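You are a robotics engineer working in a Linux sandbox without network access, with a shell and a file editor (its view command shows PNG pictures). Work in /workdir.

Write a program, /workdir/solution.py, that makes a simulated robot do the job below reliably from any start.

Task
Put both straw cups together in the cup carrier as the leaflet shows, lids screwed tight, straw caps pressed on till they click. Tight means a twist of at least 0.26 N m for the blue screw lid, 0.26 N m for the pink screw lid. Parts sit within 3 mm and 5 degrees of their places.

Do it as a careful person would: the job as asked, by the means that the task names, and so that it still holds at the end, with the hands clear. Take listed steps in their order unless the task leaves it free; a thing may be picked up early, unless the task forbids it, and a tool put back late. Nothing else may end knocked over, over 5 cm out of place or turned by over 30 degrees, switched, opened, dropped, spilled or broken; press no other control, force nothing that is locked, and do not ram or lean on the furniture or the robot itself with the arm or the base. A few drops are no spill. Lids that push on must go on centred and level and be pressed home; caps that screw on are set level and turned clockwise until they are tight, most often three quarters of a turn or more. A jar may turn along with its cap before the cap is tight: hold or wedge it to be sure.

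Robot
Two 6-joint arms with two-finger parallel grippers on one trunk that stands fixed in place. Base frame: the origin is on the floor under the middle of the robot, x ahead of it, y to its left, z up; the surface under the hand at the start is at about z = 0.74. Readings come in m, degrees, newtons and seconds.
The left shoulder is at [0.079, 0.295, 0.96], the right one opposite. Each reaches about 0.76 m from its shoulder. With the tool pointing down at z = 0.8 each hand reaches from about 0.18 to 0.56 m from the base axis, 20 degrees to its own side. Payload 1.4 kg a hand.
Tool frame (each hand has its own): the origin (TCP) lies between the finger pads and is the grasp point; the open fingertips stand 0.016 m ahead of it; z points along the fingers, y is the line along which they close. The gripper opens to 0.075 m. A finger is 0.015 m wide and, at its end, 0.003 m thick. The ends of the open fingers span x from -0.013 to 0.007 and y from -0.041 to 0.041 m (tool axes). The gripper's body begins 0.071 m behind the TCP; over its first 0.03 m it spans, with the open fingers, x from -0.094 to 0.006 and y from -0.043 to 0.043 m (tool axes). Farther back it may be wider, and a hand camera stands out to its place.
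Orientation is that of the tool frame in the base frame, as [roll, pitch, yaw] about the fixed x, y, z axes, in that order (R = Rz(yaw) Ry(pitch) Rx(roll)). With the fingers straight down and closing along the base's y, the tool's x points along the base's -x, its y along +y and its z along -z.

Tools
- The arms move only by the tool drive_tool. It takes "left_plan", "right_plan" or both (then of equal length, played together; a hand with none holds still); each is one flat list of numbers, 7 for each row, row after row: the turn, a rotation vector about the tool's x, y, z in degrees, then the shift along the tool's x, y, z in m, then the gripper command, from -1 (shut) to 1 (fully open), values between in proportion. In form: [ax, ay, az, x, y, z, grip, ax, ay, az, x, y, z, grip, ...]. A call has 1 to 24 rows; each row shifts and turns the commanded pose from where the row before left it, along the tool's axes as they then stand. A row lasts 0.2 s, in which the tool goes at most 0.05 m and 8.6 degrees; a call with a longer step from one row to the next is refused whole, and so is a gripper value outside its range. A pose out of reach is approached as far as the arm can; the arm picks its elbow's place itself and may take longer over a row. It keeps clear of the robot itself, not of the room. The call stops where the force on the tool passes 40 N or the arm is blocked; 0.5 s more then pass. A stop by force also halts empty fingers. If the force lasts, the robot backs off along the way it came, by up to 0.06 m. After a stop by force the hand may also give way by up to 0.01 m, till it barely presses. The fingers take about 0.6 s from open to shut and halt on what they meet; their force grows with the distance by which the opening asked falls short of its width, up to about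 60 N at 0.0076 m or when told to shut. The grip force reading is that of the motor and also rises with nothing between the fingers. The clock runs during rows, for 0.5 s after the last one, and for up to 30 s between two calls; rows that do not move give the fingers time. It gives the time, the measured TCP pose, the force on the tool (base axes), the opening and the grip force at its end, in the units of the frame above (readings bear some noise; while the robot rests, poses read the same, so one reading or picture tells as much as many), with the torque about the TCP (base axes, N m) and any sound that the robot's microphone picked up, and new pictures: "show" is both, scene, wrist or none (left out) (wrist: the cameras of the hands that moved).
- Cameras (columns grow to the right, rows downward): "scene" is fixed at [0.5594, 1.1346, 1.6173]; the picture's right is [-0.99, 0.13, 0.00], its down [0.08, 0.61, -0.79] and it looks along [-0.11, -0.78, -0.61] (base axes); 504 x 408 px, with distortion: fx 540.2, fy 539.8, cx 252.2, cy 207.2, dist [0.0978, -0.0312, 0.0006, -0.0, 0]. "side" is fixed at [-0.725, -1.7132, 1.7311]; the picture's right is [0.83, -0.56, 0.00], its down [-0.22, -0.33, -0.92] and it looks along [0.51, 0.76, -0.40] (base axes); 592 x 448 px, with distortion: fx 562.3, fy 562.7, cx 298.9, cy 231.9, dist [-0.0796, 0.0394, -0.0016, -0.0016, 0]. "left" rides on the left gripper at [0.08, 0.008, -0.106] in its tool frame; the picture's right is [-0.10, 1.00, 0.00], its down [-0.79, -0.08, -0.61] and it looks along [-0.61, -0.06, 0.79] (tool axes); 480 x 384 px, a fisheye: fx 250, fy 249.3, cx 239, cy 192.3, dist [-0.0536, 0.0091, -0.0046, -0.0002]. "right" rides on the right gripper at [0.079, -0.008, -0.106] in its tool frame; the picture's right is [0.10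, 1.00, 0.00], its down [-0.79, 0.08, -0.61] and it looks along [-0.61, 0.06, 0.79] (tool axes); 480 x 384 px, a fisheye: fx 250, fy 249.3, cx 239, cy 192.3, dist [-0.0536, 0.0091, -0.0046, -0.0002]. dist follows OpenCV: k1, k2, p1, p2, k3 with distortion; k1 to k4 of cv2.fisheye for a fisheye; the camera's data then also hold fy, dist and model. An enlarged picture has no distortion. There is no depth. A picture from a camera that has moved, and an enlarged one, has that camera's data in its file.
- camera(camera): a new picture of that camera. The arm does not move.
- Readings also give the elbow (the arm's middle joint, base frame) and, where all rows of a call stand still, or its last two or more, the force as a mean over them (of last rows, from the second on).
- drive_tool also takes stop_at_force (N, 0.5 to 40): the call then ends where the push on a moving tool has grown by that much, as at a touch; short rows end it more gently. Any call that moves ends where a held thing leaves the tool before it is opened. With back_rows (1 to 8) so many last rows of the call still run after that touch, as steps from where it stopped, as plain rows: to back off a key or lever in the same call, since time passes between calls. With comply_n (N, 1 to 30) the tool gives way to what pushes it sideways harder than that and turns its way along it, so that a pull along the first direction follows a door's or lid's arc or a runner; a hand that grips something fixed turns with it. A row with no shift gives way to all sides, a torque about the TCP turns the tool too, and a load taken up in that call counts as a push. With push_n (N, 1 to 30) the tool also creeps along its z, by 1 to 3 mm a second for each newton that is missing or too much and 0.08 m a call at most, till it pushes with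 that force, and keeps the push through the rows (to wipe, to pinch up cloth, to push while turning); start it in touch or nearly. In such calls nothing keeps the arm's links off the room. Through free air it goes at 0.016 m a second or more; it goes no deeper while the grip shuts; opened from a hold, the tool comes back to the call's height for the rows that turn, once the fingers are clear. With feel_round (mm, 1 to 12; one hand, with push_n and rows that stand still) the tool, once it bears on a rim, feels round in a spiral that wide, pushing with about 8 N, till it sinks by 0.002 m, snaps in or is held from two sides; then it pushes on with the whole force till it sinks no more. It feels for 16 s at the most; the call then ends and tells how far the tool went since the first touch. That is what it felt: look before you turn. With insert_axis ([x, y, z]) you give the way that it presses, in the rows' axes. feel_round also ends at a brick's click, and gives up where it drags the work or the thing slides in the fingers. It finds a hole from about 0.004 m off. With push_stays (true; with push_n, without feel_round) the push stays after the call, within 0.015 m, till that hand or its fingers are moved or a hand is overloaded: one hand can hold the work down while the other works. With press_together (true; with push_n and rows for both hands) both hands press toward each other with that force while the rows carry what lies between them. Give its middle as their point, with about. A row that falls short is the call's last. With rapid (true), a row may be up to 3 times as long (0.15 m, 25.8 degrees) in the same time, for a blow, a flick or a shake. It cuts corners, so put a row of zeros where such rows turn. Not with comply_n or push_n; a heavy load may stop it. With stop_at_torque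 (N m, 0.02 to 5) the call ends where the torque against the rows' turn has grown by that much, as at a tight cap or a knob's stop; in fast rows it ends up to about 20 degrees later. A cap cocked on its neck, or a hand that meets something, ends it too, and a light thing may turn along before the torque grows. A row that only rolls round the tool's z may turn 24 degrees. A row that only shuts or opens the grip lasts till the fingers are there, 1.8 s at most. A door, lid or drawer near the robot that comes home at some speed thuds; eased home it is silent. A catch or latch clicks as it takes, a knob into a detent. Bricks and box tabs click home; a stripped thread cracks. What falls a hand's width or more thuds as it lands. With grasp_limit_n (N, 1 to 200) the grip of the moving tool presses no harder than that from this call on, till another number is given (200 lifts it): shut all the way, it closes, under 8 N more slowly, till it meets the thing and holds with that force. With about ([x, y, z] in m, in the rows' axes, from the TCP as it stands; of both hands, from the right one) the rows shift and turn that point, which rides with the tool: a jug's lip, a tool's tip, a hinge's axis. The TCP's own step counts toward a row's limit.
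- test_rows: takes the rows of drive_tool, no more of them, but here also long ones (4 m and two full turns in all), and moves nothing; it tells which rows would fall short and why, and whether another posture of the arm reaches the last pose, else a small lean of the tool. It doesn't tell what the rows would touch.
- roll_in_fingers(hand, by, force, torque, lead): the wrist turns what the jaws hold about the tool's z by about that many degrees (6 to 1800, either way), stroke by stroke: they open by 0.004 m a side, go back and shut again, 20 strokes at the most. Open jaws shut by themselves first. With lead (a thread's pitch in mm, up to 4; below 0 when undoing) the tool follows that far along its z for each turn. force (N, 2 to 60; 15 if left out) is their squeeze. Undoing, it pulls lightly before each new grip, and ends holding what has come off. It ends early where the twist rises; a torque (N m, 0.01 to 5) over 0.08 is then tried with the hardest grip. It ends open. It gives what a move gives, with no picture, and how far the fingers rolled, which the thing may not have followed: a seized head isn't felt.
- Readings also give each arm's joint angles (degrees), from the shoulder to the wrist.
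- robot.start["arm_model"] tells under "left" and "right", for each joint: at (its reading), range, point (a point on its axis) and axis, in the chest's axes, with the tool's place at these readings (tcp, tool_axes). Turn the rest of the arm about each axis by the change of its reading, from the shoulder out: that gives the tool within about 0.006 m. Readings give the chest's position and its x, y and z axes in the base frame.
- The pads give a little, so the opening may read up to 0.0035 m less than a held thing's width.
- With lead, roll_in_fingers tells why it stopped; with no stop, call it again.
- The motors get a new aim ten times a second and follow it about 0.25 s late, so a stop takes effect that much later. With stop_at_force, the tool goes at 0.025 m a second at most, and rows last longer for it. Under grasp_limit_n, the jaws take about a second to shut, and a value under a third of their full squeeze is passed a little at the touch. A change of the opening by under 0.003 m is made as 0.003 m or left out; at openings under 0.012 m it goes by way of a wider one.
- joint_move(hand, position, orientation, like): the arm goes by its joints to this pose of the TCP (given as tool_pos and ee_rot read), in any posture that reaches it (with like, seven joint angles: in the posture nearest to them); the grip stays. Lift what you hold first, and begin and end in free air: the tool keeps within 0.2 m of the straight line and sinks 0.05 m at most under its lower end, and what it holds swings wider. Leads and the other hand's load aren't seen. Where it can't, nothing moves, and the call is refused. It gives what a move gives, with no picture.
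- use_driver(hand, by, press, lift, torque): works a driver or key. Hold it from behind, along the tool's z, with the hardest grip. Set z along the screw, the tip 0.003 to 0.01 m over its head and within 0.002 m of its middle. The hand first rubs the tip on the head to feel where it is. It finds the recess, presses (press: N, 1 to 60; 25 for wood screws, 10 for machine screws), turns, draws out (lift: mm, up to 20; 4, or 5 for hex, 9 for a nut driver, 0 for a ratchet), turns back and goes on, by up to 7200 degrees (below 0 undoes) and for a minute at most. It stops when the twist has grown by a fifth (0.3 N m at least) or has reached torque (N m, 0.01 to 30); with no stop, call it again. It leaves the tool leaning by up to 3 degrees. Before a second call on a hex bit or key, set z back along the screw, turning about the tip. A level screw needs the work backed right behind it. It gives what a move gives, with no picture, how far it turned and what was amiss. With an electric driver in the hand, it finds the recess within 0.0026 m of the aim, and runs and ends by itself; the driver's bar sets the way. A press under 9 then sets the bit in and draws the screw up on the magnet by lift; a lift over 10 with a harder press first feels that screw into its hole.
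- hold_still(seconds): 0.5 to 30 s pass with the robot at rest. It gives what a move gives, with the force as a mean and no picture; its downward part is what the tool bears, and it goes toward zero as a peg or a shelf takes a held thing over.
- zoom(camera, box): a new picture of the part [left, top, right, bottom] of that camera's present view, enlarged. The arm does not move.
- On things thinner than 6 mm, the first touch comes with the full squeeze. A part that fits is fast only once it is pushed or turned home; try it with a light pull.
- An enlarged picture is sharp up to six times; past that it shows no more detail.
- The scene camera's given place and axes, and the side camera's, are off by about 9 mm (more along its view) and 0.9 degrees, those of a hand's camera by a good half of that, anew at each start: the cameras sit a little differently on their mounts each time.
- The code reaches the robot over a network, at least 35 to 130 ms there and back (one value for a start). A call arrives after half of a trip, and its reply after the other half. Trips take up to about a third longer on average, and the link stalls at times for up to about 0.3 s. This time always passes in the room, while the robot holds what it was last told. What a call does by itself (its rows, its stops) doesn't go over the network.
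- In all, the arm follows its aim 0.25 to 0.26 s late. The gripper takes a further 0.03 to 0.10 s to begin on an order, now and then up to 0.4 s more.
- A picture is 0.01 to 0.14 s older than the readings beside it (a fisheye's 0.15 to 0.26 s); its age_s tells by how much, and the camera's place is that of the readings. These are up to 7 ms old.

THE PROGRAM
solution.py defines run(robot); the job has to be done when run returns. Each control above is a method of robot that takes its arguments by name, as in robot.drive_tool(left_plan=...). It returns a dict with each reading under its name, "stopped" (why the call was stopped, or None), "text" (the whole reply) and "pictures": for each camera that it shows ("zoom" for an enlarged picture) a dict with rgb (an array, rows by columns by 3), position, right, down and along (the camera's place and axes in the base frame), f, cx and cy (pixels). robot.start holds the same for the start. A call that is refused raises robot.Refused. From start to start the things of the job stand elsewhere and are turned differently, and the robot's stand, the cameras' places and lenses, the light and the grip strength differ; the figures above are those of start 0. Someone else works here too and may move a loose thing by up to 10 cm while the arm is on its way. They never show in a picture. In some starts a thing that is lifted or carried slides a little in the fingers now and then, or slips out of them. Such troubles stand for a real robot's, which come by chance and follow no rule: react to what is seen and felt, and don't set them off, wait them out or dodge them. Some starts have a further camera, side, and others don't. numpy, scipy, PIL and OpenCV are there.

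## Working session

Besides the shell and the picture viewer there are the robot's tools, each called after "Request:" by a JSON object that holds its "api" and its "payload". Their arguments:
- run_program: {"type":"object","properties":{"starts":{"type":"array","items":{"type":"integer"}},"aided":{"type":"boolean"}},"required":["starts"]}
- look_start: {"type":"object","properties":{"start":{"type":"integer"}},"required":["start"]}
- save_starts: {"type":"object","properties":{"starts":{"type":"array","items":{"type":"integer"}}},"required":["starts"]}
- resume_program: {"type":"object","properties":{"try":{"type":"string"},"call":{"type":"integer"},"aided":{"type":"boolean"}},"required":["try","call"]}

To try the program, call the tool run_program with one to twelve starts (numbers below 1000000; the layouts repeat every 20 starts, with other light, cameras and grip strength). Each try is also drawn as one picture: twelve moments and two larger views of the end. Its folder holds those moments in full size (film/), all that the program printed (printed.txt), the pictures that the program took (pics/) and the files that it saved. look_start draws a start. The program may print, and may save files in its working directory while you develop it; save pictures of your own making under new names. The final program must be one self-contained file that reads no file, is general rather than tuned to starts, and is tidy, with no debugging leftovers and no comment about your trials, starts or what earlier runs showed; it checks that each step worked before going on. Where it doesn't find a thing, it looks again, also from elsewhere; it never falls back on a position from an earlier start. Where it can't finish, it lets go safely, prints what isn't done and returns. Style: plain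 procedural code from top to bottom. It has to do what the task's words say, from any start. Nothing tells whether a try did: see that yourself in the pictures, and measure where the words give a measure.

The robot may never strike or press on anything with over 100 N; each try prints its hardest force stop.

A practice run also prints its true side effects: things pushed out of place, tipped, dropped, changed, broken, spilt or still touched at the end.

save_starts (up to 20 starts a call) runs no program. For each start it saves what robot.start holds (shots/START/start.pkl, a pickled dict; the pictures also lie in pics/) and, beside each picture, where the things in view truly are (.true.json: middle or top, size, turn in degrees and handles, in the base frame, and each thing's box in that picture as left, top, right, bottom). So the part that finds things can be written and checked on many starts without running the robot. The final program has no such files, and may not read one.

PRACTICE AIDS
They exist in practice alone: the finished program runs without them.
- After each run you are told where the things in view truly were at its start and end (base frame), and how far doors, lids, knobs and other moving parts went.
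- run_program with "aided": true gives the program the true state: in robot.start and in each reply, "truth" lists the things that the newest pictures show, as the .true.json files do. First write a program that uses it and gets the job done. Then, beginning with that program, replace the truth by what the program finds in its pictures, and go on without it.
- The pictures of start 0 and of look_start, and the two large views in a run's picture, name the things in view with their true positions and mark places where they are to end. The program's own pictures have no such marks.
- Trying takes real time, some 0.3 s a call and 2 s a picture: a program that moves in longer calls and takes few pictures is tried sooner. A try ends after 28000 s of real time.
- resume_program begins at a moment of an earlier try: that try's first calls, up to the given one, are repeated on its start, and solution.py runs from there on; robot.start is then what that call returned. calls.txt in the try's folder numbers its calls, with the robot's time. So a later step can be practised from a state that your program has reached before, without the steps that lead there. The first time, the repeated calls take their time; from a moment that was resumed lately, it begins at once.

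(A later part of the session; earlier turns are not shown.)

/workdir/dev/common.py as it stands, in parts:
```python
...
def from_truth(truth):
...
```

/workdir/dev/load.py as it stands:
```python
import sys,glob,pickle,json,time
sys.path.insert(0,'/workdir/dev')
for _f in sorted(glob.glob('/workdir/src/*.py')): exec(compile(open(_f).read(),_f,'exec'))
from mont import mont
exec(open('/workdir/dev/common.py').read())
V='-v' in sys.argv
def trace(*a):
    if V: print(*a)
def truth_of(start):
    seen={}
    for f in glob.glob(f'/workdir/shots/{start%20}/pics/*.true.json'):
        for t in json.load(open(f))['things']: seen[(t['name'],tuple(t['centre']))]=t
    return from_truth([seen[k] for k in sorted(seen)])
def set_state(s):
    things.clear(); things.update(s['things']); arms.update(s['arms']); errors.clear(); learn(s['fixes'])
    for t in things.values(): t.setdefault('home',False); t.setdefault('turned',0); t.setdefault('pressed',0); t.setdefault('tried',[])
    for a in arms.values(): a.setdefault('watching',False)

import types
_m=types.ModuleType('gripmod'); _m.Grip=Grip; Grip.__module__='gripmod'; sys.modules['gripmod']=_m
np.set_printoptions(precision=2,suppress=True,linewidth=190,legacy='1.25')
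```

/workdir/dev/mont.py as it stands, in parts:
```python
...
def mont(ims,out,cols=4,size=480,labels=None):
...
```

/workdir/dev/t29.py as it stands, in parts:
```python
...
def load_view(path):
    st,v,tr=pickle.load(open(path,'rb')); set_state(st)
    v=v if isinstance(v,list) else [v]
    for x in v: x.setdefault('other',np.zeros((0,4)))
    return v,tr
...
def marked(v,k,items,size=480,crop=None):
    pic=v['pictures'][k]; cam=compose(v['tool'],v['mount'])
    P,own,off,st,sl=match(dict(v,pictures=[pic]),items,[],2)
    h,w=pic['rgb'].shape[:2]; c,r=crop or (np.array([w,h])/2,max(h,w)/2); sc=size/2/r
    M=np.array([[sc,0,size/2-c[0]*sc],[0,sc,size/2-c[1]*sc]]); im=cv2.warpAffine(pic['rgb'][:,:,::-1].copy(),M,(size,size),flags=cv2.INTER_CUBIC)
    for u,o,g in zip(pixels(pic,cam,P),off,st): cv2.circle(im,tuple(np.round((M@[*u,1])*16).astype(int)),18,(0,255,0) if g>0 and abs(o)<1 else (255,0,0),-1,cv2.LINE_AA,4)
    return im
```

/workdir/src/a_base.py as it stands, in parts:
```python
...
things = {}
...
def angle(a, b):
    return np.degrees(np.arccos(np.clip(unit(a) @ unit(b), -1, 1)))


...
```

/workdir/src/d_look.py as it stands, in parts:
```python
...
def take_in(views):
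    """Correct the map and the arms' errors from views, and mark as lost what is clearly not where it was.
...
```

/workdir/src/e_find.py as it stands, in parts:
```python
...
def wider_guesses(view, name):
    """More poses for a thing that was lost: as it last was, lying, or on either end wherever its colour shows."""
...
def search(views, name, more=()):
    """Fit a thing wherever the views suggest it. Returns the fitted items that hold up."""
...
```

```bash
cd /workdir; cat src/g_skills.py
```

```text
# ---------------------------------------------------------------- picking and setting

BUMPER_SQUEEZED = 0.051
GRIP_FORCE = {"cup": 30, "basket": 25, "lid": 40, "straw": 35, "cap": 30}
TOLERANCE = {"bumper": 0.001, "cup": 0.001, "basket": 0.0013, "lid": 0.0008, "straw": 0.0006, "cap": 0.0006}
# How far over its seat a part may come to rest before it is let go or fastened.
PROUD = {"bumper": 0, "cup": 0, "basket": 0.004, "lid": 0.0055, "straw": 0, "cap": 0.001}
# The depths at which a part is looked at as it goes in.
STAGES = {"bumper": (0.006,), "cup": (0.006, 0.016), "basket": (0.006, 0.016), "lid": (0.006,),
          "straw": (0.006, 0.016, 0.074), "cap": (0.006,)}
# Where to aim, in millimetres across and along the jaws, as one try follows another.
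AIMS = [(0, 0), (0, 0), (1, 0), (-1, 0), (0, 1), (0, -1), (2, 0), (-2, 0)]


def pinch_point(tool):
    return tool[0] + PINCH * tool[1][:, 2]


def close_up(name, point):
    return point, WIDTH[things[name]["kind"]] / 2 + 0.018


def reach(robot, hand, goal):
    """Move to a pose through free air, and again while the readings say that it was missed."""
    for within in (0.0016, 0.0016, 0.0018, 0.0022, 0.0026, 0.003):
        if np.linalg.norm(pinch_point(true_pose(hand)) - pinch_point(goal)) < within:
            return
        move(robot, hand, goal)
    if np.linalg.norm(pinch_point(true_pose(hand)) - pinch_point(goal)) > 0.008:
        raise Trouble(f"the {hand} hand does not get there")


def expect(robot, name, hand, *spots):
    """Look at a part that stands somewhere. It has to show, unless it lies behind something."""
    part, seen = things[name], look(robot, hand, *spots)
    eye = compose(true_pose(hand), arms[hand]["mount"])[0]
    others = [thing for other, thing in known().items() if other != name]
    behind = not part["on"] and hidden(edges_of(part, eye)[0], eye, others).mean() > 0.5
    if part["lost"] or name not in seen and not behind:
        part["lost"] = True
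        raise Trouble("it is not where it was")


def holding(hand, kind):
    return kind == "bumper" or arms[hand]["gap"] > WIDTH[kind] - 0.0055


def pinch(robot, name, grip, force):
    """Shut the fingers on a part, which then rides with the hand."""
    part, hand = things[name], grip.hand
    if part["kind"] == "bumper":
        set_gap(robot, hand, BUMPER_SQUEEZED)
    else:
        shut(robot, hand, force)
    if not holding(hand, part["kind"]):
        part["lost"] = True
        raise Trouble("the fingers missed it")
    p, R = compose(inverse(true_pose(hand)), part["pose"])
    part.update(held=hand, grip=grip, in_hand=(p - point_on((p, R), grip.height) * [0, 1, 0], R), pivot=grip.height, loose=3)


def let_go(robot, name, gap):
    part = things[name]
    hand = part["held"]
    part.update(held=None, pivot=0, doubt=freedom(part, 2, 8))
    jostled(name)
    set_gap(robot, hand, gap)


def approach(robot, name, grip, spin, hover=HOVER):
    """Bring the open fingers round a part. The other hand makes room, unless it holds something."""
    hand = grip.hand

    def over(height):
        return shifted(grasp_pose(things[name]["pose"], grip, spin), height * UP)

    if arms[other_hand(hand)]["grip"] > -1:
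        park(robot, other_hand(hand))
    arms[hand]["grip"] = 2 * opening(things[name]["kind"], grip.skew) / WIDE_OPEN - 1
    travel(robot, hand, over(hover))
    expect(robot, name, hand, (pinch_point(over(0)), 0.05))
    if np.linalg.norm((true_pose(hand)[0] - over(0)[0])[:2]) > 0.004:
        move(robot, hand, over(hover - 0.008))
    move(robot, hand, over(0.002))
    expect(robot, name, hand)
    reach(robot, hand, over(0))


def check_hold(robot, name, *spots):
    """Look at a held part and make sure that it is still there. Returns the names of the things seen."""
    part = things[name]
    hand, kind = part["held"], part["kind"]
    if kind == "straw" and part["loose"] > 0.5:
        spots += ((point_on(held_pose(name), 0.11), 0.025),)
    seen = look(robot, hand, *spots) if holding(hand, kind) else []
    if name not in seen and part["loose"] < 1 and holding(hand, kind):
        part["loose"] = 3
        seen = look(robot, hand, *spots)
    if not holding(hand, kind) or kind == "bumper" and name not in seen:
        part.update(pose=resting(kind, pinch_point(true_pose(hand))), lost=True)
        let_go(robot, name, opening(kind))
        raise Trouble("it has slipped out of the fingers")
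    return seen


def held_pose(name):
    return compose(true_pose(things[name]["held"]), things[name]["in_hand"])


def pick(robot, name, grip, spin):
    """Grip a part and lift it clear."""
    part = things[name]
    part["tried"].append(grip)
    approach(robot, name, grip, spin)
    pinch(robot, name, grip, GRIP_FORCE.get(part["kind"]))
    jostled(name)
    lift = way_out(part["kind"], part["on"]) * (part["pose"][1][:, 2] if part["on"] == BASE[name] else UP)
    part.update(on=None, turned=0)
    move(robot, grip.hand, shifted(true_pose(grip.hand), lift), 0.07)
    check_hold(robot, name, close_up(name, held_pose(name)[0]))


def tool_for(name, pose, like):
    """The tool pose, turned much like another, that puts a held part at a pose."""
    p, R = things[name]["in_hand"]
    turned = swing(like[1] @ R[:, 2], pose[1][:, 2]) @ like[1]
    return pose[0] - turned @ p, turned


def withdraw(robot, name):
    """Let go of a part, take the fingers up and see how it has come to rest."""
    part = things[name]
    hand, height = part["held"], PINCH_HEIGHT[part["kind"]]
    let_go(robot, name, max(arms[hand]["gap"], WIDTH[part["kind"]]) + 0.014)
    rise(robot, hand, 0.035)
    if part["on"]:
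        part.update(pivot=height, doubt=doubt_of([2, 2, 0], [2, 2, 2]))
    expect(robot, name, hand, close_up(name, point_on(part["pose"], height)))


def set_down(robot, name, places):
    """Leave a held part on the table, at the first of some poses that the hand can reach."""
    part = things[name]
    hand, grip = part["held"], part["grip"]
    for pose in places:
        for _, spin in grips_at(name, pose, None, [grip]).values():
            travel(robot, hand, shifted(grasp_pose(pose, grip, spin), 0.025 * UP))
            check_hold(robot, name)
            follow(robot, {hand: line(hand, shifted(grasp_pose(pose, grip, spin), -0.001 * UP))}, 0.04)
            part["pose"] = pose
            withdraw(robot, name)
            return
    raise Trouble("there is no place to set it down")


def put_aside(robot, name):
    """Leave a held part at any free place, standing if it can stand."""
    kind, spots = things[name]["kind"], free_spots(name)
    rests = [(heading, 90) for heading in range(0, 360, 30)]
    rests.insert(len(rests) * (kind == "straw"), (0, 0))
    set_down(robot, name, (resting(kind, spot, *rest) for rest in rests for spot in spots))


def landing(name, aim):
    """Where a held part's foot lands beside a point if the shoulder alone lowers it, and its height over it.

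    Also how a degree of each joint changes these three, and the foot's shift for each metre of height.
    """
    hand, foot = things[name]["held"], held_pose(name)[0]
    points, axes, _ = chain(hand, joints_for(hand, true_pose(hand)))
    moves = np.radians(np.cross(axes, foot - points))
    arc = moves[1] / moves[1, 2]
    along_arc = np.eye(3) - np.outer(arc * [1, 1, 0], UP)
    return along_arc @ (foot - aim), moves @ along_arc.T, arc


def nudge(robot, hand, offset, effects):
    """Cancel a small offset with the one or two joints that can do so most exactly."""
    options = []
    for joints in [*combinations((0, 2, 3, 4, 5), 1), *combinations((0, 2, 3, 4, 5), 2)]:
        turns, lever = np.zeros(6), effects[list(joints), :2]
        turns[list(joints)] = np.linalg.solve(lever @ lever.T + 0.0004 ** 2 * np.eye(len(joints)), -lever @ offset[:2])
        after = offset + turns @ effects
        slop = (turns != 0) * np.where(turns * arms[hand]["lag"] > 0, 0.04, 0.1) * np.linalg.norm(effects[:, :2], axis=1)
        spoilt = np.r_[after[:2], slop, 0.0003 * turns, max(0, abs(after[2] - 0.0045) - 0.002)]
        options.append((spoilt @ spoilt, turns))
    turns = min(options, key=lambda option: option[0])[1]
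    trace("   nudge", 1000 * offset, turns)
    turn_joints(robot, hand, turns)
    arms[hand]["aim"] = arms[hand]["q"] + arms[hand]["lag"] + SAG


def watch_mouth(robot, name):
    """Look at a held part and at the opening that it is to enter. Returns the pose in which it meets that."""
    seen = check_hold(robot, name, close_up(name, mouth_of(name)[0]))
    if lost(BASE[name]) or not set(seen) & set(stack_under(BASE[name])):
        things["carrier"]["lost"] = True
        raise Trouble("its place is not where it was")
    return mouth_of(name)


def align(robot, name, like, bias=0):
    """Bring a held part just over its opening, looking at both until they line up."""
    hand, kind = things[name]["held"], things[name]["kind"]
    for _ in range(5):
        aim, R = shifted(watch_mouth(robot, name), bias)
        offset, _, arc = landing(name, aim)
        miss, lean = np.hypot(*offset[:2]), angle(held_pose(name)[1][:, 2], R[:, 2])
        trace("align", name, 1000 * offset, round(lean, 1), "in hand", 1000 * point_on(things[name]["in_hand"], things[name]["pivot"]))
        if miss > 0.045:
            raise Trouble("its place has moved")
        if miss > 0.004 or lean > 2.5 or not 0.001 < offset[2] < 0.008:
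            over = tool_for(name, (aim + 0.0045 * arc, R), like)
            if (miss > 0.005 or lean > 4) and not things[name]["on"]:
                move(robot, hand, shifted(over, 0.007 * UP))
            move(robot, hand, over, 0.05)
        elif miss < TOLERANCE[kind]:
            return
        for _ in range(3):
            offset, effects, _ = landing(name, aim)
            if np.hypot(*offset[:2]) < 0.6 * TOLERANCE[kind]:
                break
            nudge(robot, hand, offset, effects)


def sink(robot, name, depth):
    """Lower a lined-up part by the shoulder alone, to so deep in its opening."""
    for most in (0.016, 0.004):
        offset, effects, _ = landing(name, mouth_of(name)[0])
        if depth + offset[2] > 0.0015:
            turn_joints(robot, things[name]["held"], np.eye(6)[1] * -min(depth + offset[2], most) / effects[1, 2])


def enter(robot, name, like):
    """Lower a lined-up part into its opening and on to its seat. Returns whether it got there."""
    part = things[name]
    hand, kind = part["held"], part["kind"]
    for depth in STAGES[kind]:
        if depth == STAGES[kind][0]:
            sink(robot, name, depth)
        else:
            follow(robot, {hand: line(hand, tool_for(name, shifted(mouth_of(name), -depth * UP), like))}, 0.05)
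        part["loose"] = 0.7
        jostled(BASE[name], 0.7)
        miss = -watch_mouth(robot, name)[0] + held_pose(name)[0]
        trace("entering", name, 1000 * miss, arms[hand]["force"])
        if miss[2] > -max(0.0015, depth - 0.008) or np.hypot(*miss[:2]) > 0.005 + 0.08 * max(0, depth - 0.016):
            return False
    for slack in (0.003, 0.006):
        follow(robot, {hand: line(hand, tool_for(name, shifted(seat_of(name), -0.001 * UP), like))}, 0.06)
        trace("down", name, 1000 * (held_pose(name)[0] - seat_of(name)[0]), arms[hand]["force"])
        if (held_pose(name)[0] - seat_of(name)[0])[2] < PROUD[kind] + slack:
            return True
    return False


def lift_out(robot, name):
    """Take a held part up till it is clear of its opening."""
    part = things[name]
    above = held_pose(name)[0] - seat_of(name)[0]
    lift = way_out(part["kind"], BASE[name]) - above[2] if np.hypot(*above[:2]) < 0.05 else 0
    rise(robot, part["held"], max(lift, 0.012))
    part["loose"] = 3
    jostled(BASE[name])


def insert(robot, name):
    """Carry a held part to its opening, put it in and let go."""
    part, seat = things[name], seat_of(name)
    axis = part["in_hand"][1][:, 2]
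    grip = part["grip"]._replace(tilt=np.degrees(np.arctan2(-axis[0], -axis[2])))
    ways = {} if grip.skew else grips_at(name, seat, BASE[name], [grip])
    if not ways:
        raise Trouble("this grip does not reach its place")
    like = grasp_pose(seat, grip, ways[grip][1])
    travel(robot, part["held"], tool_for(name, shifted(seat, way_out(part["kind"], BASE[name]) * UP), like))
    if part["kind"] in SLENDER:
        stand_by(robot, name)
    part["loose"] = 3
    jaws = unit(like[1][:, 1] * [1, 1, 0])
    for across, along in AIMS:
        align(robot, name, like, (across * np.cross(UP, jaws) + along * jaws) / 1000)
        if enter(robot, name, like):
            part.update(pose=shifted(seat_of(name), thread_left(name) * UP), on=BASE[name])
            withdraw(robot, name)
            return
        lift_out(robot, name)
    raise Trouble("it does not go in")


def settled(name):
    """Whether a part rests on its seat. If so, the map takes the part's height and axis from that."""
    part, seat = things[name], seat_of(name)
    kind = part["kind"]
    height = STRAW_PIVOT if kind == "straw" else PINCH_HEIGHT[kind]
    miss, lean = point_on(part["pose"], height) - point_on(seat, height), angle(part["pose"][1][:, 2], seat[1][:, 2])
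    if part["on"] == BASE[name]:  # dev
        trace("settled?", name, 1000 * miss, round(lean, 1), round(angle(part["pose"][1][:, 2], UP), 1))
    astray = np.hypot(*miss[:2]) > (0.008 if kind == "lid" else 0.004)
    amiss = astray or abs(miss[2] - PROUD[kind] / 2) > PROUD[kind] / 2 + 0.004 or lean > (8 if kind in SLENDER else 5)
    if part["on"] != BASE[name] or amiss and not part["turned"]:
        return False
    part.update(pose=shifted(home_pose(name), miss * [1, 1, 0]), pivot=0, doubt=freedom(part, 1))
    return True


# ---------------------------------------------------------------- fastening
# A lid is run down its thread with one hand; once it is snug, the cup turns along. Then the other
# hand holds the cup. The twist that is read holds the wrist's friction too, so twice the least is asked.

TIGHT = 0.26
THREAD_TURN = 455
THREAD_HEIGHT = 0.0045
FREE_TURNING = 560


def thread_left(name):
    """How far a lid has yet to sink on its thread."""
    part = things[name]
    return (part["kind"] == "lid") * THREAD_HEIGHT * max(0, 1 - part.get("turned", 0) / THREAD_TURN)


def arc(name, grip, first, last):
    """The path along which a grip turns round a lid."""
    spins = np.linspace(first, last, 2 + int(abs(last - first) / 3))
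    return {grip.hand: [joints_for(grip.hand, grasp_pose(things[name]["pose"], grip, spin)) for spin in spins]}


def regrip(robot, name, grip, spin, first):
    """Let go of a lid and take the fingers back to where a stroke begins."""
    let_go(robot, name, WIDE_OPEN)
    move_freely(robot, arc(name, grip, spin, first))
    expect(robot, name, grip.hand)
    reach(robot, grip.hand, grasp_pose(things[name]["pose"], grip, first))


def screw(robot, name):
    """Turn a lid clockwise in long strokes, pressing the cup down so that it stays."""
    lid = things[name]
    grip, first, last = plan_stroke(name)
    trace("screw", grip, first, last)
    approach(robot, name, grip, first)
    while True:
        pinch(robot, name, grip, 60)
        last = max(last, first - 20 - FREE_TURNING + lid["turned"])
        follow(robot, arc(name, grip, first, last), force=14)
        trace("   turned", arms[grip.hand]["force"], arms[grip.hand]["torque"])
        lid["turned"] += first - last
        lid["pose"] = np.r_[lid["pose"][0][:2], seat_of(name)[0][2] + thread_left(name)], np.eye(3)
        unload(robot, grip.hand)
        trace("stroke", lid["turned"], lid["pose"][0])
        if lid["turned"] >= FREE_TURNING:
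            break
        regrip(robot, name, grip, last, first)
    withdraw(robot, name)


def wring(robot, poses, twist):
    """Command the holding and the turning hand to their poses, each set ahead by its side of a twist."""
    aims = {}
    for (hand, pose), side in zip(poses.items(), (-1, 1)):
        q = true_joints(hand, pose)
        aims[hand] = np.linspace(arms[hand]["aim"], q + SAG + deflection(hand, q, 0, side * twist), 3)[1:]
        arms[hand]["lag"] = np.zeros(6)
    send(robot, aims)


def tighten(robot, name, hold, side, grip, first):
    """Hold a cup with one hand and turn its lid with the other, step by step, until it is tight."""
    lid, holder, hand = things[name], hold.hand, grip.hand
    approach(robot, name, hold, side, HOLD_HOVER)
    shut(robot, holder, 35)
    jostled(name)
    if not holding(holder, "cup"):
        raise Trouble("the fingers missed its cup")
    approach(robot, name, grip, first)
    for _ in range(15):
        pinch(robot, name, grip, 60)
        fixed, (p, R), axis, twist = true_pose(holder), true_pose(hand), lid["pose"][0], 0
        for turn in range(3, SHORT_STROKE + 4, 2):
            wring(robot, {holder: fixed, hand: (axis + about("z", -turn) @ (p - axis), about("z", -turn) @ R)}, twist)
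            twist = max(0, arms[hand]["torque"][2])
            trace("   wring", turn, arms[hand]["force"], arms[hand]["torque"], arms[holder]["force"], arms[holder]["torque"], arms[hand]["gap"], arms[holder]["gap"], 1000 * (true_pose(holder)[0] - fixed[0]), 1000 * (true_pose(hand)[0] - p))
            if twist > 2 * TIGHT:
                lid["tight"] = True
                break
        wring(robot, {holder: fixed, hand: true_pose(hand)}, 0)
        trace("stroke", turn, twist)
        if lid.get("tight"):
            break
        regrip(robot, name, grip, first - turn, first)
    withdraw(robot, name)
    park(robot, hand)
    set_gap(robot, holder, WIDE_OPEN)
    rise(robot, holder, HOLD_HOVER)


def click(robot, name):
    """Take a cap anew from above, set its straw upright and press, ever harder, until the cap is heard to snap on."""
    cap = things[name]
    ways = grips_at(name, cap["pose"], cap["on"], [Grip(hand, 0.013, tilt) for hand in HANDS for tilt in range(-20, 60, 5)])
    if not ways:
        raise Trouble("no hand can press it")
    grip = min(ways, key=lambda grip: ways[grip][0] + abs(grip.tilt - 5) / 5)
    hand = grip.hand
    trace("click", grip, ways[grip])
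    approach(robot, name, grip, ways[grip][1])
    pinch(robot, name, grip, 50)
    stand_by(robot, name)
    align(robot, name, true_pose(hand))
    sink(robot, name, 0.0005)
    things[BASE[name]]["pose"] = seat_of(BASE[name])
    cap["pose"], pose = seat_of(name), true_pose(hand)
    for force in (12, 20, 28, 34, 39):
        press(robot, hand, force, pose)
        trace("   press", force, arms[hand]["force"])
        if snapped() or arms[hand]["force"][2] > 34:
            break
    unload(robot, hand, pose)
    cap["pressed"] += 1
    withdraw(robot, name)


def snapped():
    return any("snap" in sound or "click" in sound for sound in heard)
```

```bash
cd /workdir; cat dev/t29.py; cat dev/t66.py; cat dev/t51.py; ls runs; sed -n 350,410p <(cat src/a_base.py src/b_vision.py)
```

```text
exec(open('/workdir/dev/load.py').read())
_fit=fit; LAST={}
def fit(views,doubt,items,*a):
    r=_fit(views,doubt,items,*a); LAST['items']=items
    if V and len(items)>1:
        print('   fit',a[0],*[(lambda d:np.r_[np.degrees(d[:3]),1000*d[3:]].round(1))(twist_between(v['expected'],v['tool'])) for v in views],brief(items))
    return r
_bf=best_fit
def best_fit(*a):
    r=_bf(*a); LAST['views'],LAST['items']=r[:2]; return r
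def brief(items): return ' '.join(f"{i['name'].replace('blue ','b').replace('pink ','p')}:"+','.join(f"{f}/{s}" for f,s in zip(i['fitting'],i['shown'])) for i in items if i['shown'].sum()>=15)
def load_view(path):
    st,v,tr=pickle.load(open(path,'rb')); set_state(st)
    v=v if isinstance(v,list) else [v]
    for x in v: x.setdefault('other',np.zeros((0,4)))
    return v,tr
def view_files(run_,a=0,b=99999):
    fs=[(int(f.split('_')[-1][:-4]),f) for f in glob.glob(f'/workdir/runs/{run_}/view_*.pkl')]
    return [(n,f) for n,f in sorted(fs) if a<=n<=b]
def marked(v,k,items,size=480,crop=None):
    pic=v['pictures'][k]; cam=compose(v['tool'],v['mount'])
    P,own,off,st,sl=match(dict(v,pictures=[pic]),items,[],2)
    h,w=pic['rgb'].shape[:2]; c,r=crop or (np.array([w,h])/2,max(h,w)/2); sc=size/2/r
    M=np.array([[sc,0,size/2-c[0]*sc],[0,sc,size/2-c[1]*sc]]); im=cv2.warpAffine(pic['rgb'][:,:,::-1].copy(),M,(size,size),flags=cv2.INTER_CUBIC)
    for u,o,g in zip(pixels(pic,cam,P),off,st): cv2.circle(im,tuple(np.round((M@[*u,1])*16).astype(int)),18,(0,255,0) if g>0 and abs(o)<1 else (255,0,0),-1,cv2.LINE_AA,4)
    return im
exec(open('/workdir/dev/t29.py').read())
tiles=[]
for a in sys.argv[1:]:
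    run_,n,name=a.split(':'); name=name.replace('_',' ')
    vs,tr=load_view(f'/workdir/runs/{run_}/view_{int(n):03d}.pkl'); vs=vs[:1]; take_in(vs); made_ready(vs); v=vs[0]
    t=dict(things[name]); things[name].update(lost=True,pose=(np.array([.45,0,0]),np.eye(3))); things[name].pop('in_hand',None)
    F=sorted(search([v],name,wider_guesses(v,name)),key=lambda i:-merit(i))
    print(a,[(round(i['pose'][1][2,2]),round(merit(i),2),int(i['fitting'][0]),int(i['shown'][0]),round(1000*np.linalg.norm(middle(i)-middle(t)))) for up in(1,-1) for i in [i for i in F if i['pose'][1][2,2]*up>.7][:2]])
    for up in (1,-1):
        i=next((i for i in F if i['pose'][1][2,2]*up>.7),None)
        if i: w=i['views'][0]; tiles.append(marked(w,len(w['pictures'])-1,[i],400))
mont(tiles,'/workdir/v/s.jpg',4,400)
exec(open('/workdir/dev/t29.py').read())
tiles=[]
for n in sys.argv[2:]:
    if n[0]=='-': continue
    vs,tr=load_view(f'/workdir/runs/{sys.argv[1]}/view_{int(n.rstrip("zw")):03d}.pkl'); take_in(vs); items=LAST['items']; vs=LAST['views']; print(n,brief(items))
    tiles+=[marked(v,k,items,480) for v in vs for k in range(len(v['pictures'])) if not(n[-1]=='z' and k==0) and not(n[-1]=='w' and k>0)]
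mont(tiles,'/workdir/v/s.jpg',min(len(tiles),2 if len(tiles)==4 else 3),480)
002_start5
003_start5
004_start5
005_start0
005_start1
005_start2
006_start5
007_start5
008_start5
009_start5
010_start5
011_start5
012_start5
013_start5
014_start3
014_start4
015_start20
015_start21
016_start22
016_start23
016_start24
016_start25
016_start26
016_start27
016_start28
016_start29
016_start30
016_start31
017_start32
017_start33
017_start34
017_start35
017_start36
017_start37
017_start38
017_start39
018_start40
018_start45
019_start40
019_start45
020_start45
021_start42
021_start53
022_start53
023_start63
023_start67
024_start51
024_start52
025_start54
025_start65
026_start46
026_start57
    view = unit(eye - edges[:, :3])
    a, b = (view * edges[:, 9:12]).sum(1), (view * edges[:, 12:15]).sum(1)
    edges = [edges[np.where(edges[:, 16] > 0, a * b < 0, a > 0.2)]]
    profile = PROFILE.get(kind, [])
    for (radius, low), (radius_above, high) in zip(profile, profile[1:]):
        if radius == radius_above and np.hypot(*eye[:2]) > 1.3 * radius:
            count = int(max(3, min(high - low, 60) / 2.5))
            heights = low + (high - low) * (np.arange(count) + 0.5) / count
            if slotted and low < SLOTS[0]:
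                heights = np.array(UNSLOTTED)
            for sign in (-1, 1):
                turn = np.arctan2(eye[1], eye[0]) + sign * np.arccos(radius / np.hypot(*eye[:2]))
                radial = np.array([np.cos(turn), np.sin(turn), 0])
                edges.append(samples(radius * radial + np.outer(heights, UP), UP, -radial,
                                     CHANNEL[thing["colour"]], radial, radial))
    edges = np.vstack(edges)
    return (p + edges[:, :3] @ (thing.get("squeeze", np.eye(3)) @ R).T / 1000, edges[:, 3:6] @ R.T,
            edges[:, 6:9] @ R.T, edges[:, 15].astype(int), edges[:, 16] > 0, edges[:, 17], edges[:, 18] > 0)


def solids(kind):
    """A thing as cylinders (radius, low, high) or as one box (low corner, high corner)."""
    if kind in PROFILE:
        profile = PROFILE[kind]
        return [((r0 + r1) / 2000, z0 / 1000, z1 / 1000)
                for (r0, z0), (r1, z1) in zip(profile, profile[1:]) if z1 > z0]
    if kind == "leaflet":
        return [(np.array([-LEAFLET[0], 0, -6]) / 1000, np.array([LEAFLET[0], LEAFLET[1], 0]) / 1000)]
    size = np.array(CARRIER if kind == "carrier" else STAND) / 1000
    return [(size * [-1, -1, 0], size)]


def middle(thing):
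    kind = thing["kind"]
    return point_on(thing["pose"], PROFILE[kind][-1][1] / 2000 if kind in PROFILE else 0.008)


def hidden(points, eye, among):
    """Which points have one of these things between them and the eye."""
    covered, sights, skin = np.zeros(len(points), bool), unit(points - eye), 0.0005
    for thing in among:
        toward = middle(thing) - eye
        near = np.flatnonzero(sights @ toward > np.sqrt(max(0, toward @ toward - EXTENT[thing["kind"]] ** 2)))
        if not len(near):
            continue
        p, R = thing["pose"]
        R = np.linalg.solve(thing["squeeze"], R) if "squeeze" in thing else R
        start, ray = (points[near] - p) @ R, (eye - points[near]) @ R + 1e-9
        for solid in solids(thing["kind"]):
            if len(solid) == 2:
                a, b = (solid[0] + skin - start) / ray, (solid[1] - skin - start) / ray
                enter, leave = np.minimum(a, b).max(1), np.maximum(a, b).min(1)
            else:
                radius, low, high = solid
                a, b = (low + skin / 2 - start[:, 2]) / ray[:, 2], (high - skin / 2 - start[:, 2]) / ray[:, 2]
                run = (ray[:, :2] ** 2).sum(1)
                closest = -(start[:, :2] * ray[:, :2]).sum(1) / run
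                half = np.sqrt(np.maximum(closest ** 2 - ((start[:, :2] ** 2).sum(1) - (radius - skin) ** 2) / run, 0))
                enter = np.maximum(np.minimum(a, b), closest - half)
                leave = np.minimum(np.maximum(a, b), closest + half)
            covered[near] |= np.minimum(leave, 1) > np.maximum(enter, 0) + 1e-6
```

```bash
cd /workdir; export OMP_NUM_THREADS=1 OPENBLAS_NUM_THREADS=1; cat > dev/t69.py <<'EOF'
exec(open('/workdir/dev/t29.py').read())
tiles=[]
for a in sys.argv[1:]:
    run_,n,name=a.split(':'); name=name.replace('_',' ')
    vs,tr=load_view(f'/workdir/runs/{run_}/view_{int(n):03d}.pkl'); vs=vs[:1]; take_in(vs); T=from_truth(tr); v=vs[0]
    F=sorted(search([v],name,wider_guesses(v,name)),key=lambda i:-(i['fitting']-.45*i['shown']).sum())
    it=F[0]; r=next((i for i in F if angle(i['pose'][1][:,2],it['pose'][1][:,2])>40),None)
    print(a,[(int(i['fitting'][0]),int(i['shown'][0]),name in T and round(angle(i['pose'][1][:,2],T[name]['pose'][1][:,2]))) for i in F[:6]], [t for t in tr if 'cap' in t['name'] and name.split()[0] in t['name']])
    for i in (it,r):
        if i: w=i['views'][0]; tiles.append(marked(w,len(w['pictures'])-1,[i],400))
mont(tiles,'/workdir/v/s.jpg',4,400)
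EOF
python3 dev/t69.py 024_start52:668:pink_cap 021_start42:517:pink_cap 025_start65:578:blue_cap 025_start65:665:pink_cap 2>&1 | cut -c1-700
```

```text
024_start52:668:pink_cap [(60, 84, 179), (75, 118, 1), (74, 118, 1), (57, 84, 180), (46, 118, 87), (25, 76, 90)] [{'name': 'pink straw cap', 'centre': [0.391, 0.055, 0.749], 'size': [0.018, 0.018, 0.024], 'yaw': -119.0, 'tilt': 89, 'foot_top_z': [0.74, 0.758]}]
Traceback (most recent call last):
  File "/workdir/dev/t69.py", line 7, in <module>
    it=F[0]; r=next((i for i in F if angle(i['pose'][1][:,2],it['pose'][1][:,2])>40),None)
       ~^^^
IndexError: list index out of range
```

View /workdir/v/s.jpg

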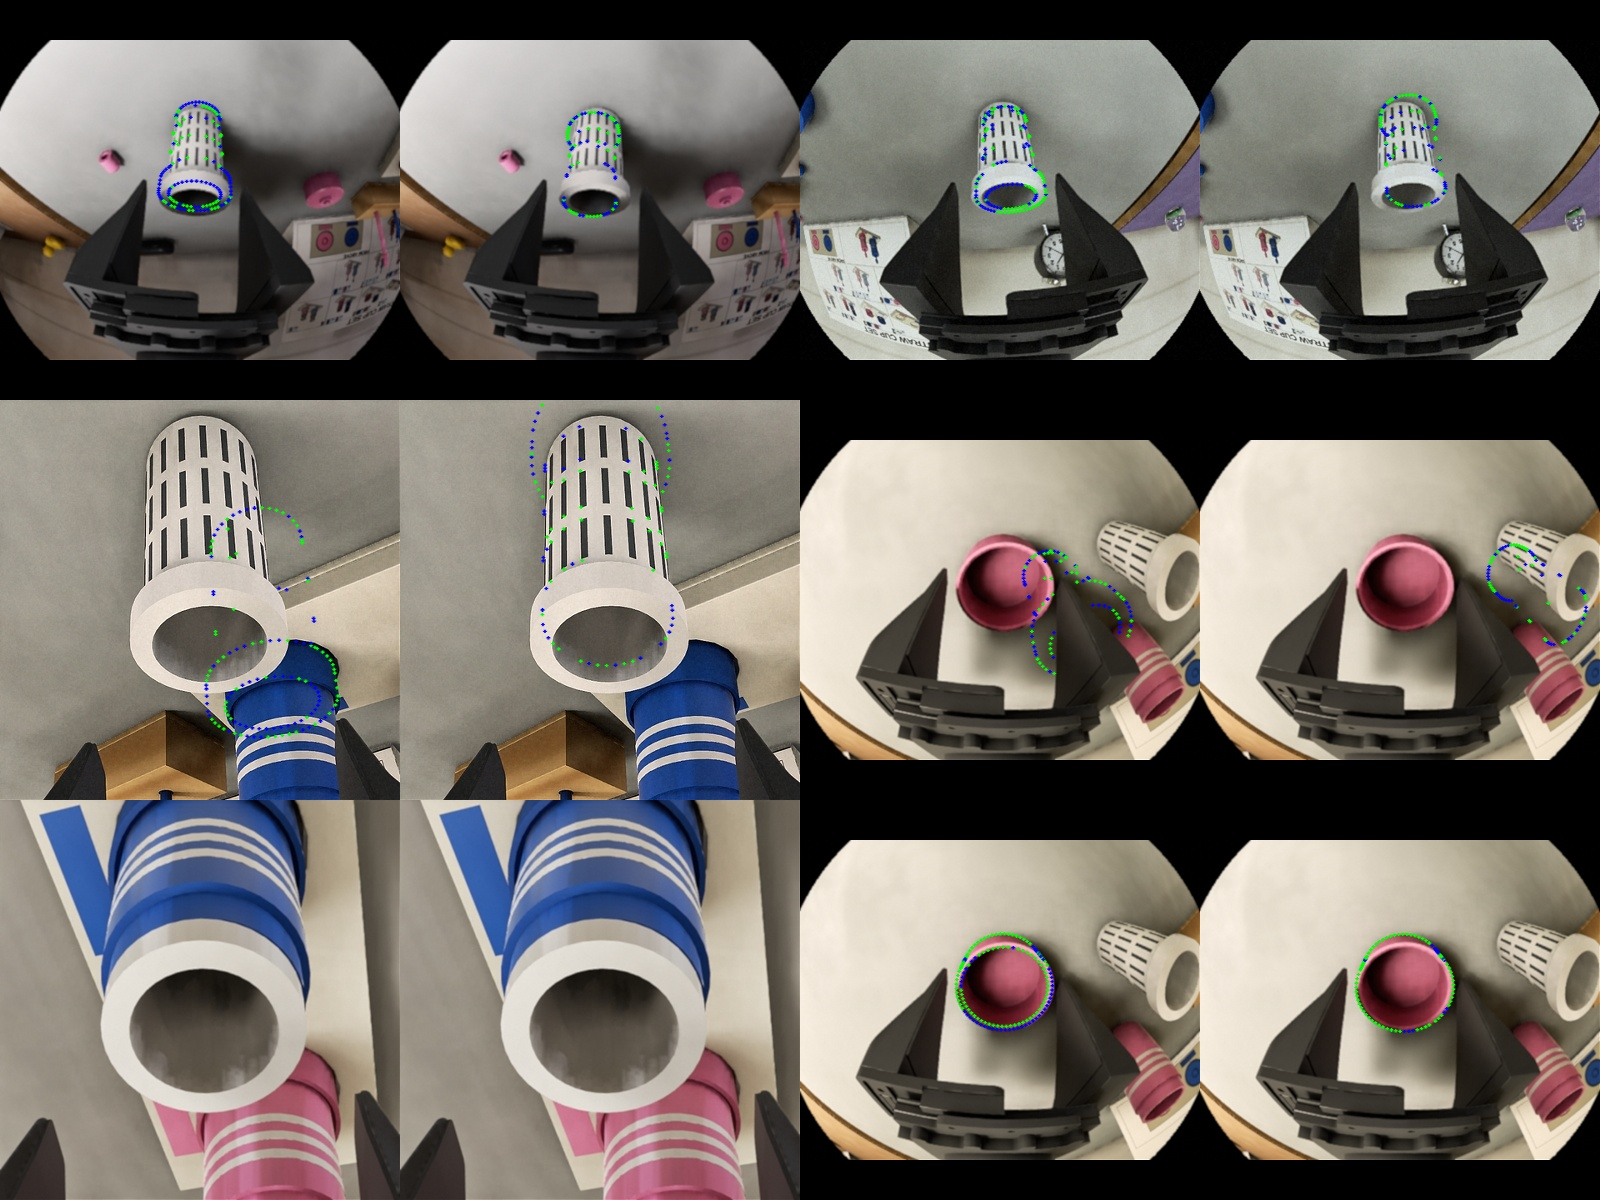

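```bash
cd /workdir; export OMP_NUM_THREADS=1 OPENBLAS_NUM_THREADS=1; cat > dev/t69.py <<'EOF'
exec(open('/workdir/dev/t29.py').read())
tiles=[]
for a in sys.argv[1:]:
    run_,n=a.split(':')
    vs,tr=load_view(f'/workdir/runs/{run_}/view_{int(n):03d}.pkl'); name=[k for k,t in things.items() if t['lost'] and 'cap' in k][0]
    vs=vs[:1]; take_in(vs); T=from_truth(tr); v=vs[0]
    F=sorted(search([v],name,wider_guesses(v,name)),key=lambda i:-(i['fitting']-.45*i['shown']).sum())
    it=F[0]; r=next((i for i in F if angle(i['pose'][1][:,2],it['pose'][1][:,2])>40),None)
    print(a,name,[(int(i['fitting'][0]),int(i['shown'][0]),name in T and round(angle(i['pose'][1][:,2],T[name]['pose'][1][:,2]))) for i in F[:6]], [(t['centre'],t['yaw'],t.get('tilt')) for t in tr if 'cap' in t['name'] and name.split()[0] in t['name']])
    for i in (it,r):
        if i: w=i['views'][0]; tiles.append(marked(w,len(w['pictures'])-1,[i],400))
mont(tiles,'/workdir/v/s.jpg',4,400)
EOF
python3 dev/t69.py 024_start52:668 021_start42:517 025_start65:578 025_start65:665 024_start52:563 025_start65:668 2>&1 | cut -c1-700
```

```text
024_start52:668 pink cap [(60, 84, 179), (75, 118, 1), (74, 118, 1), (57, 84, 180), (46, 118, 87), (25, 76, 90)] [([0.391, 0.055, 0.749], -119.0, 89)]
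021_start42:517 blue cap [(100, 120, 91), (99, 120, 91), (57, 82, 89), (56, 82, 88), (18, 58, 121), (25, 78, 90)] [([0.397, 0.053, 0.749], 119.0, 90)]
025_start65:578 blue cap [(73, 80, 88), (60, 84, 93), (30, 74, 33), (48, 118, 109), (27, 74, 90), (26, 74, 90)] [([0.397, 0.075, 0.749], -30.0, 90)]
025_start65:665 blue cap [(47, 63, 175), (33, 34, 2), (44, 63, 176), (20, 35, 90), (20, 35, 90), (20, 35, 90)] [([0.62, 0.081, 0.749], -29.0, 89)]
024_start52:563 blue cap [(70, 78, 2), (69, 78, 0), (75, 120, 178), (73, 120, 178), (31, 77, 90), (31, 77, 90)] [([0.49, -0.023, 0.749], -78.0, 89)]
025_start65:668 blue cap [(70, 76, 0), (69, 76, 0), (78, 128, 179), (78, 128, 179), (77, 128, 180), (52, 76, 90)] [([0.62, 0.081, 0.749], -29.0, 89)]
```

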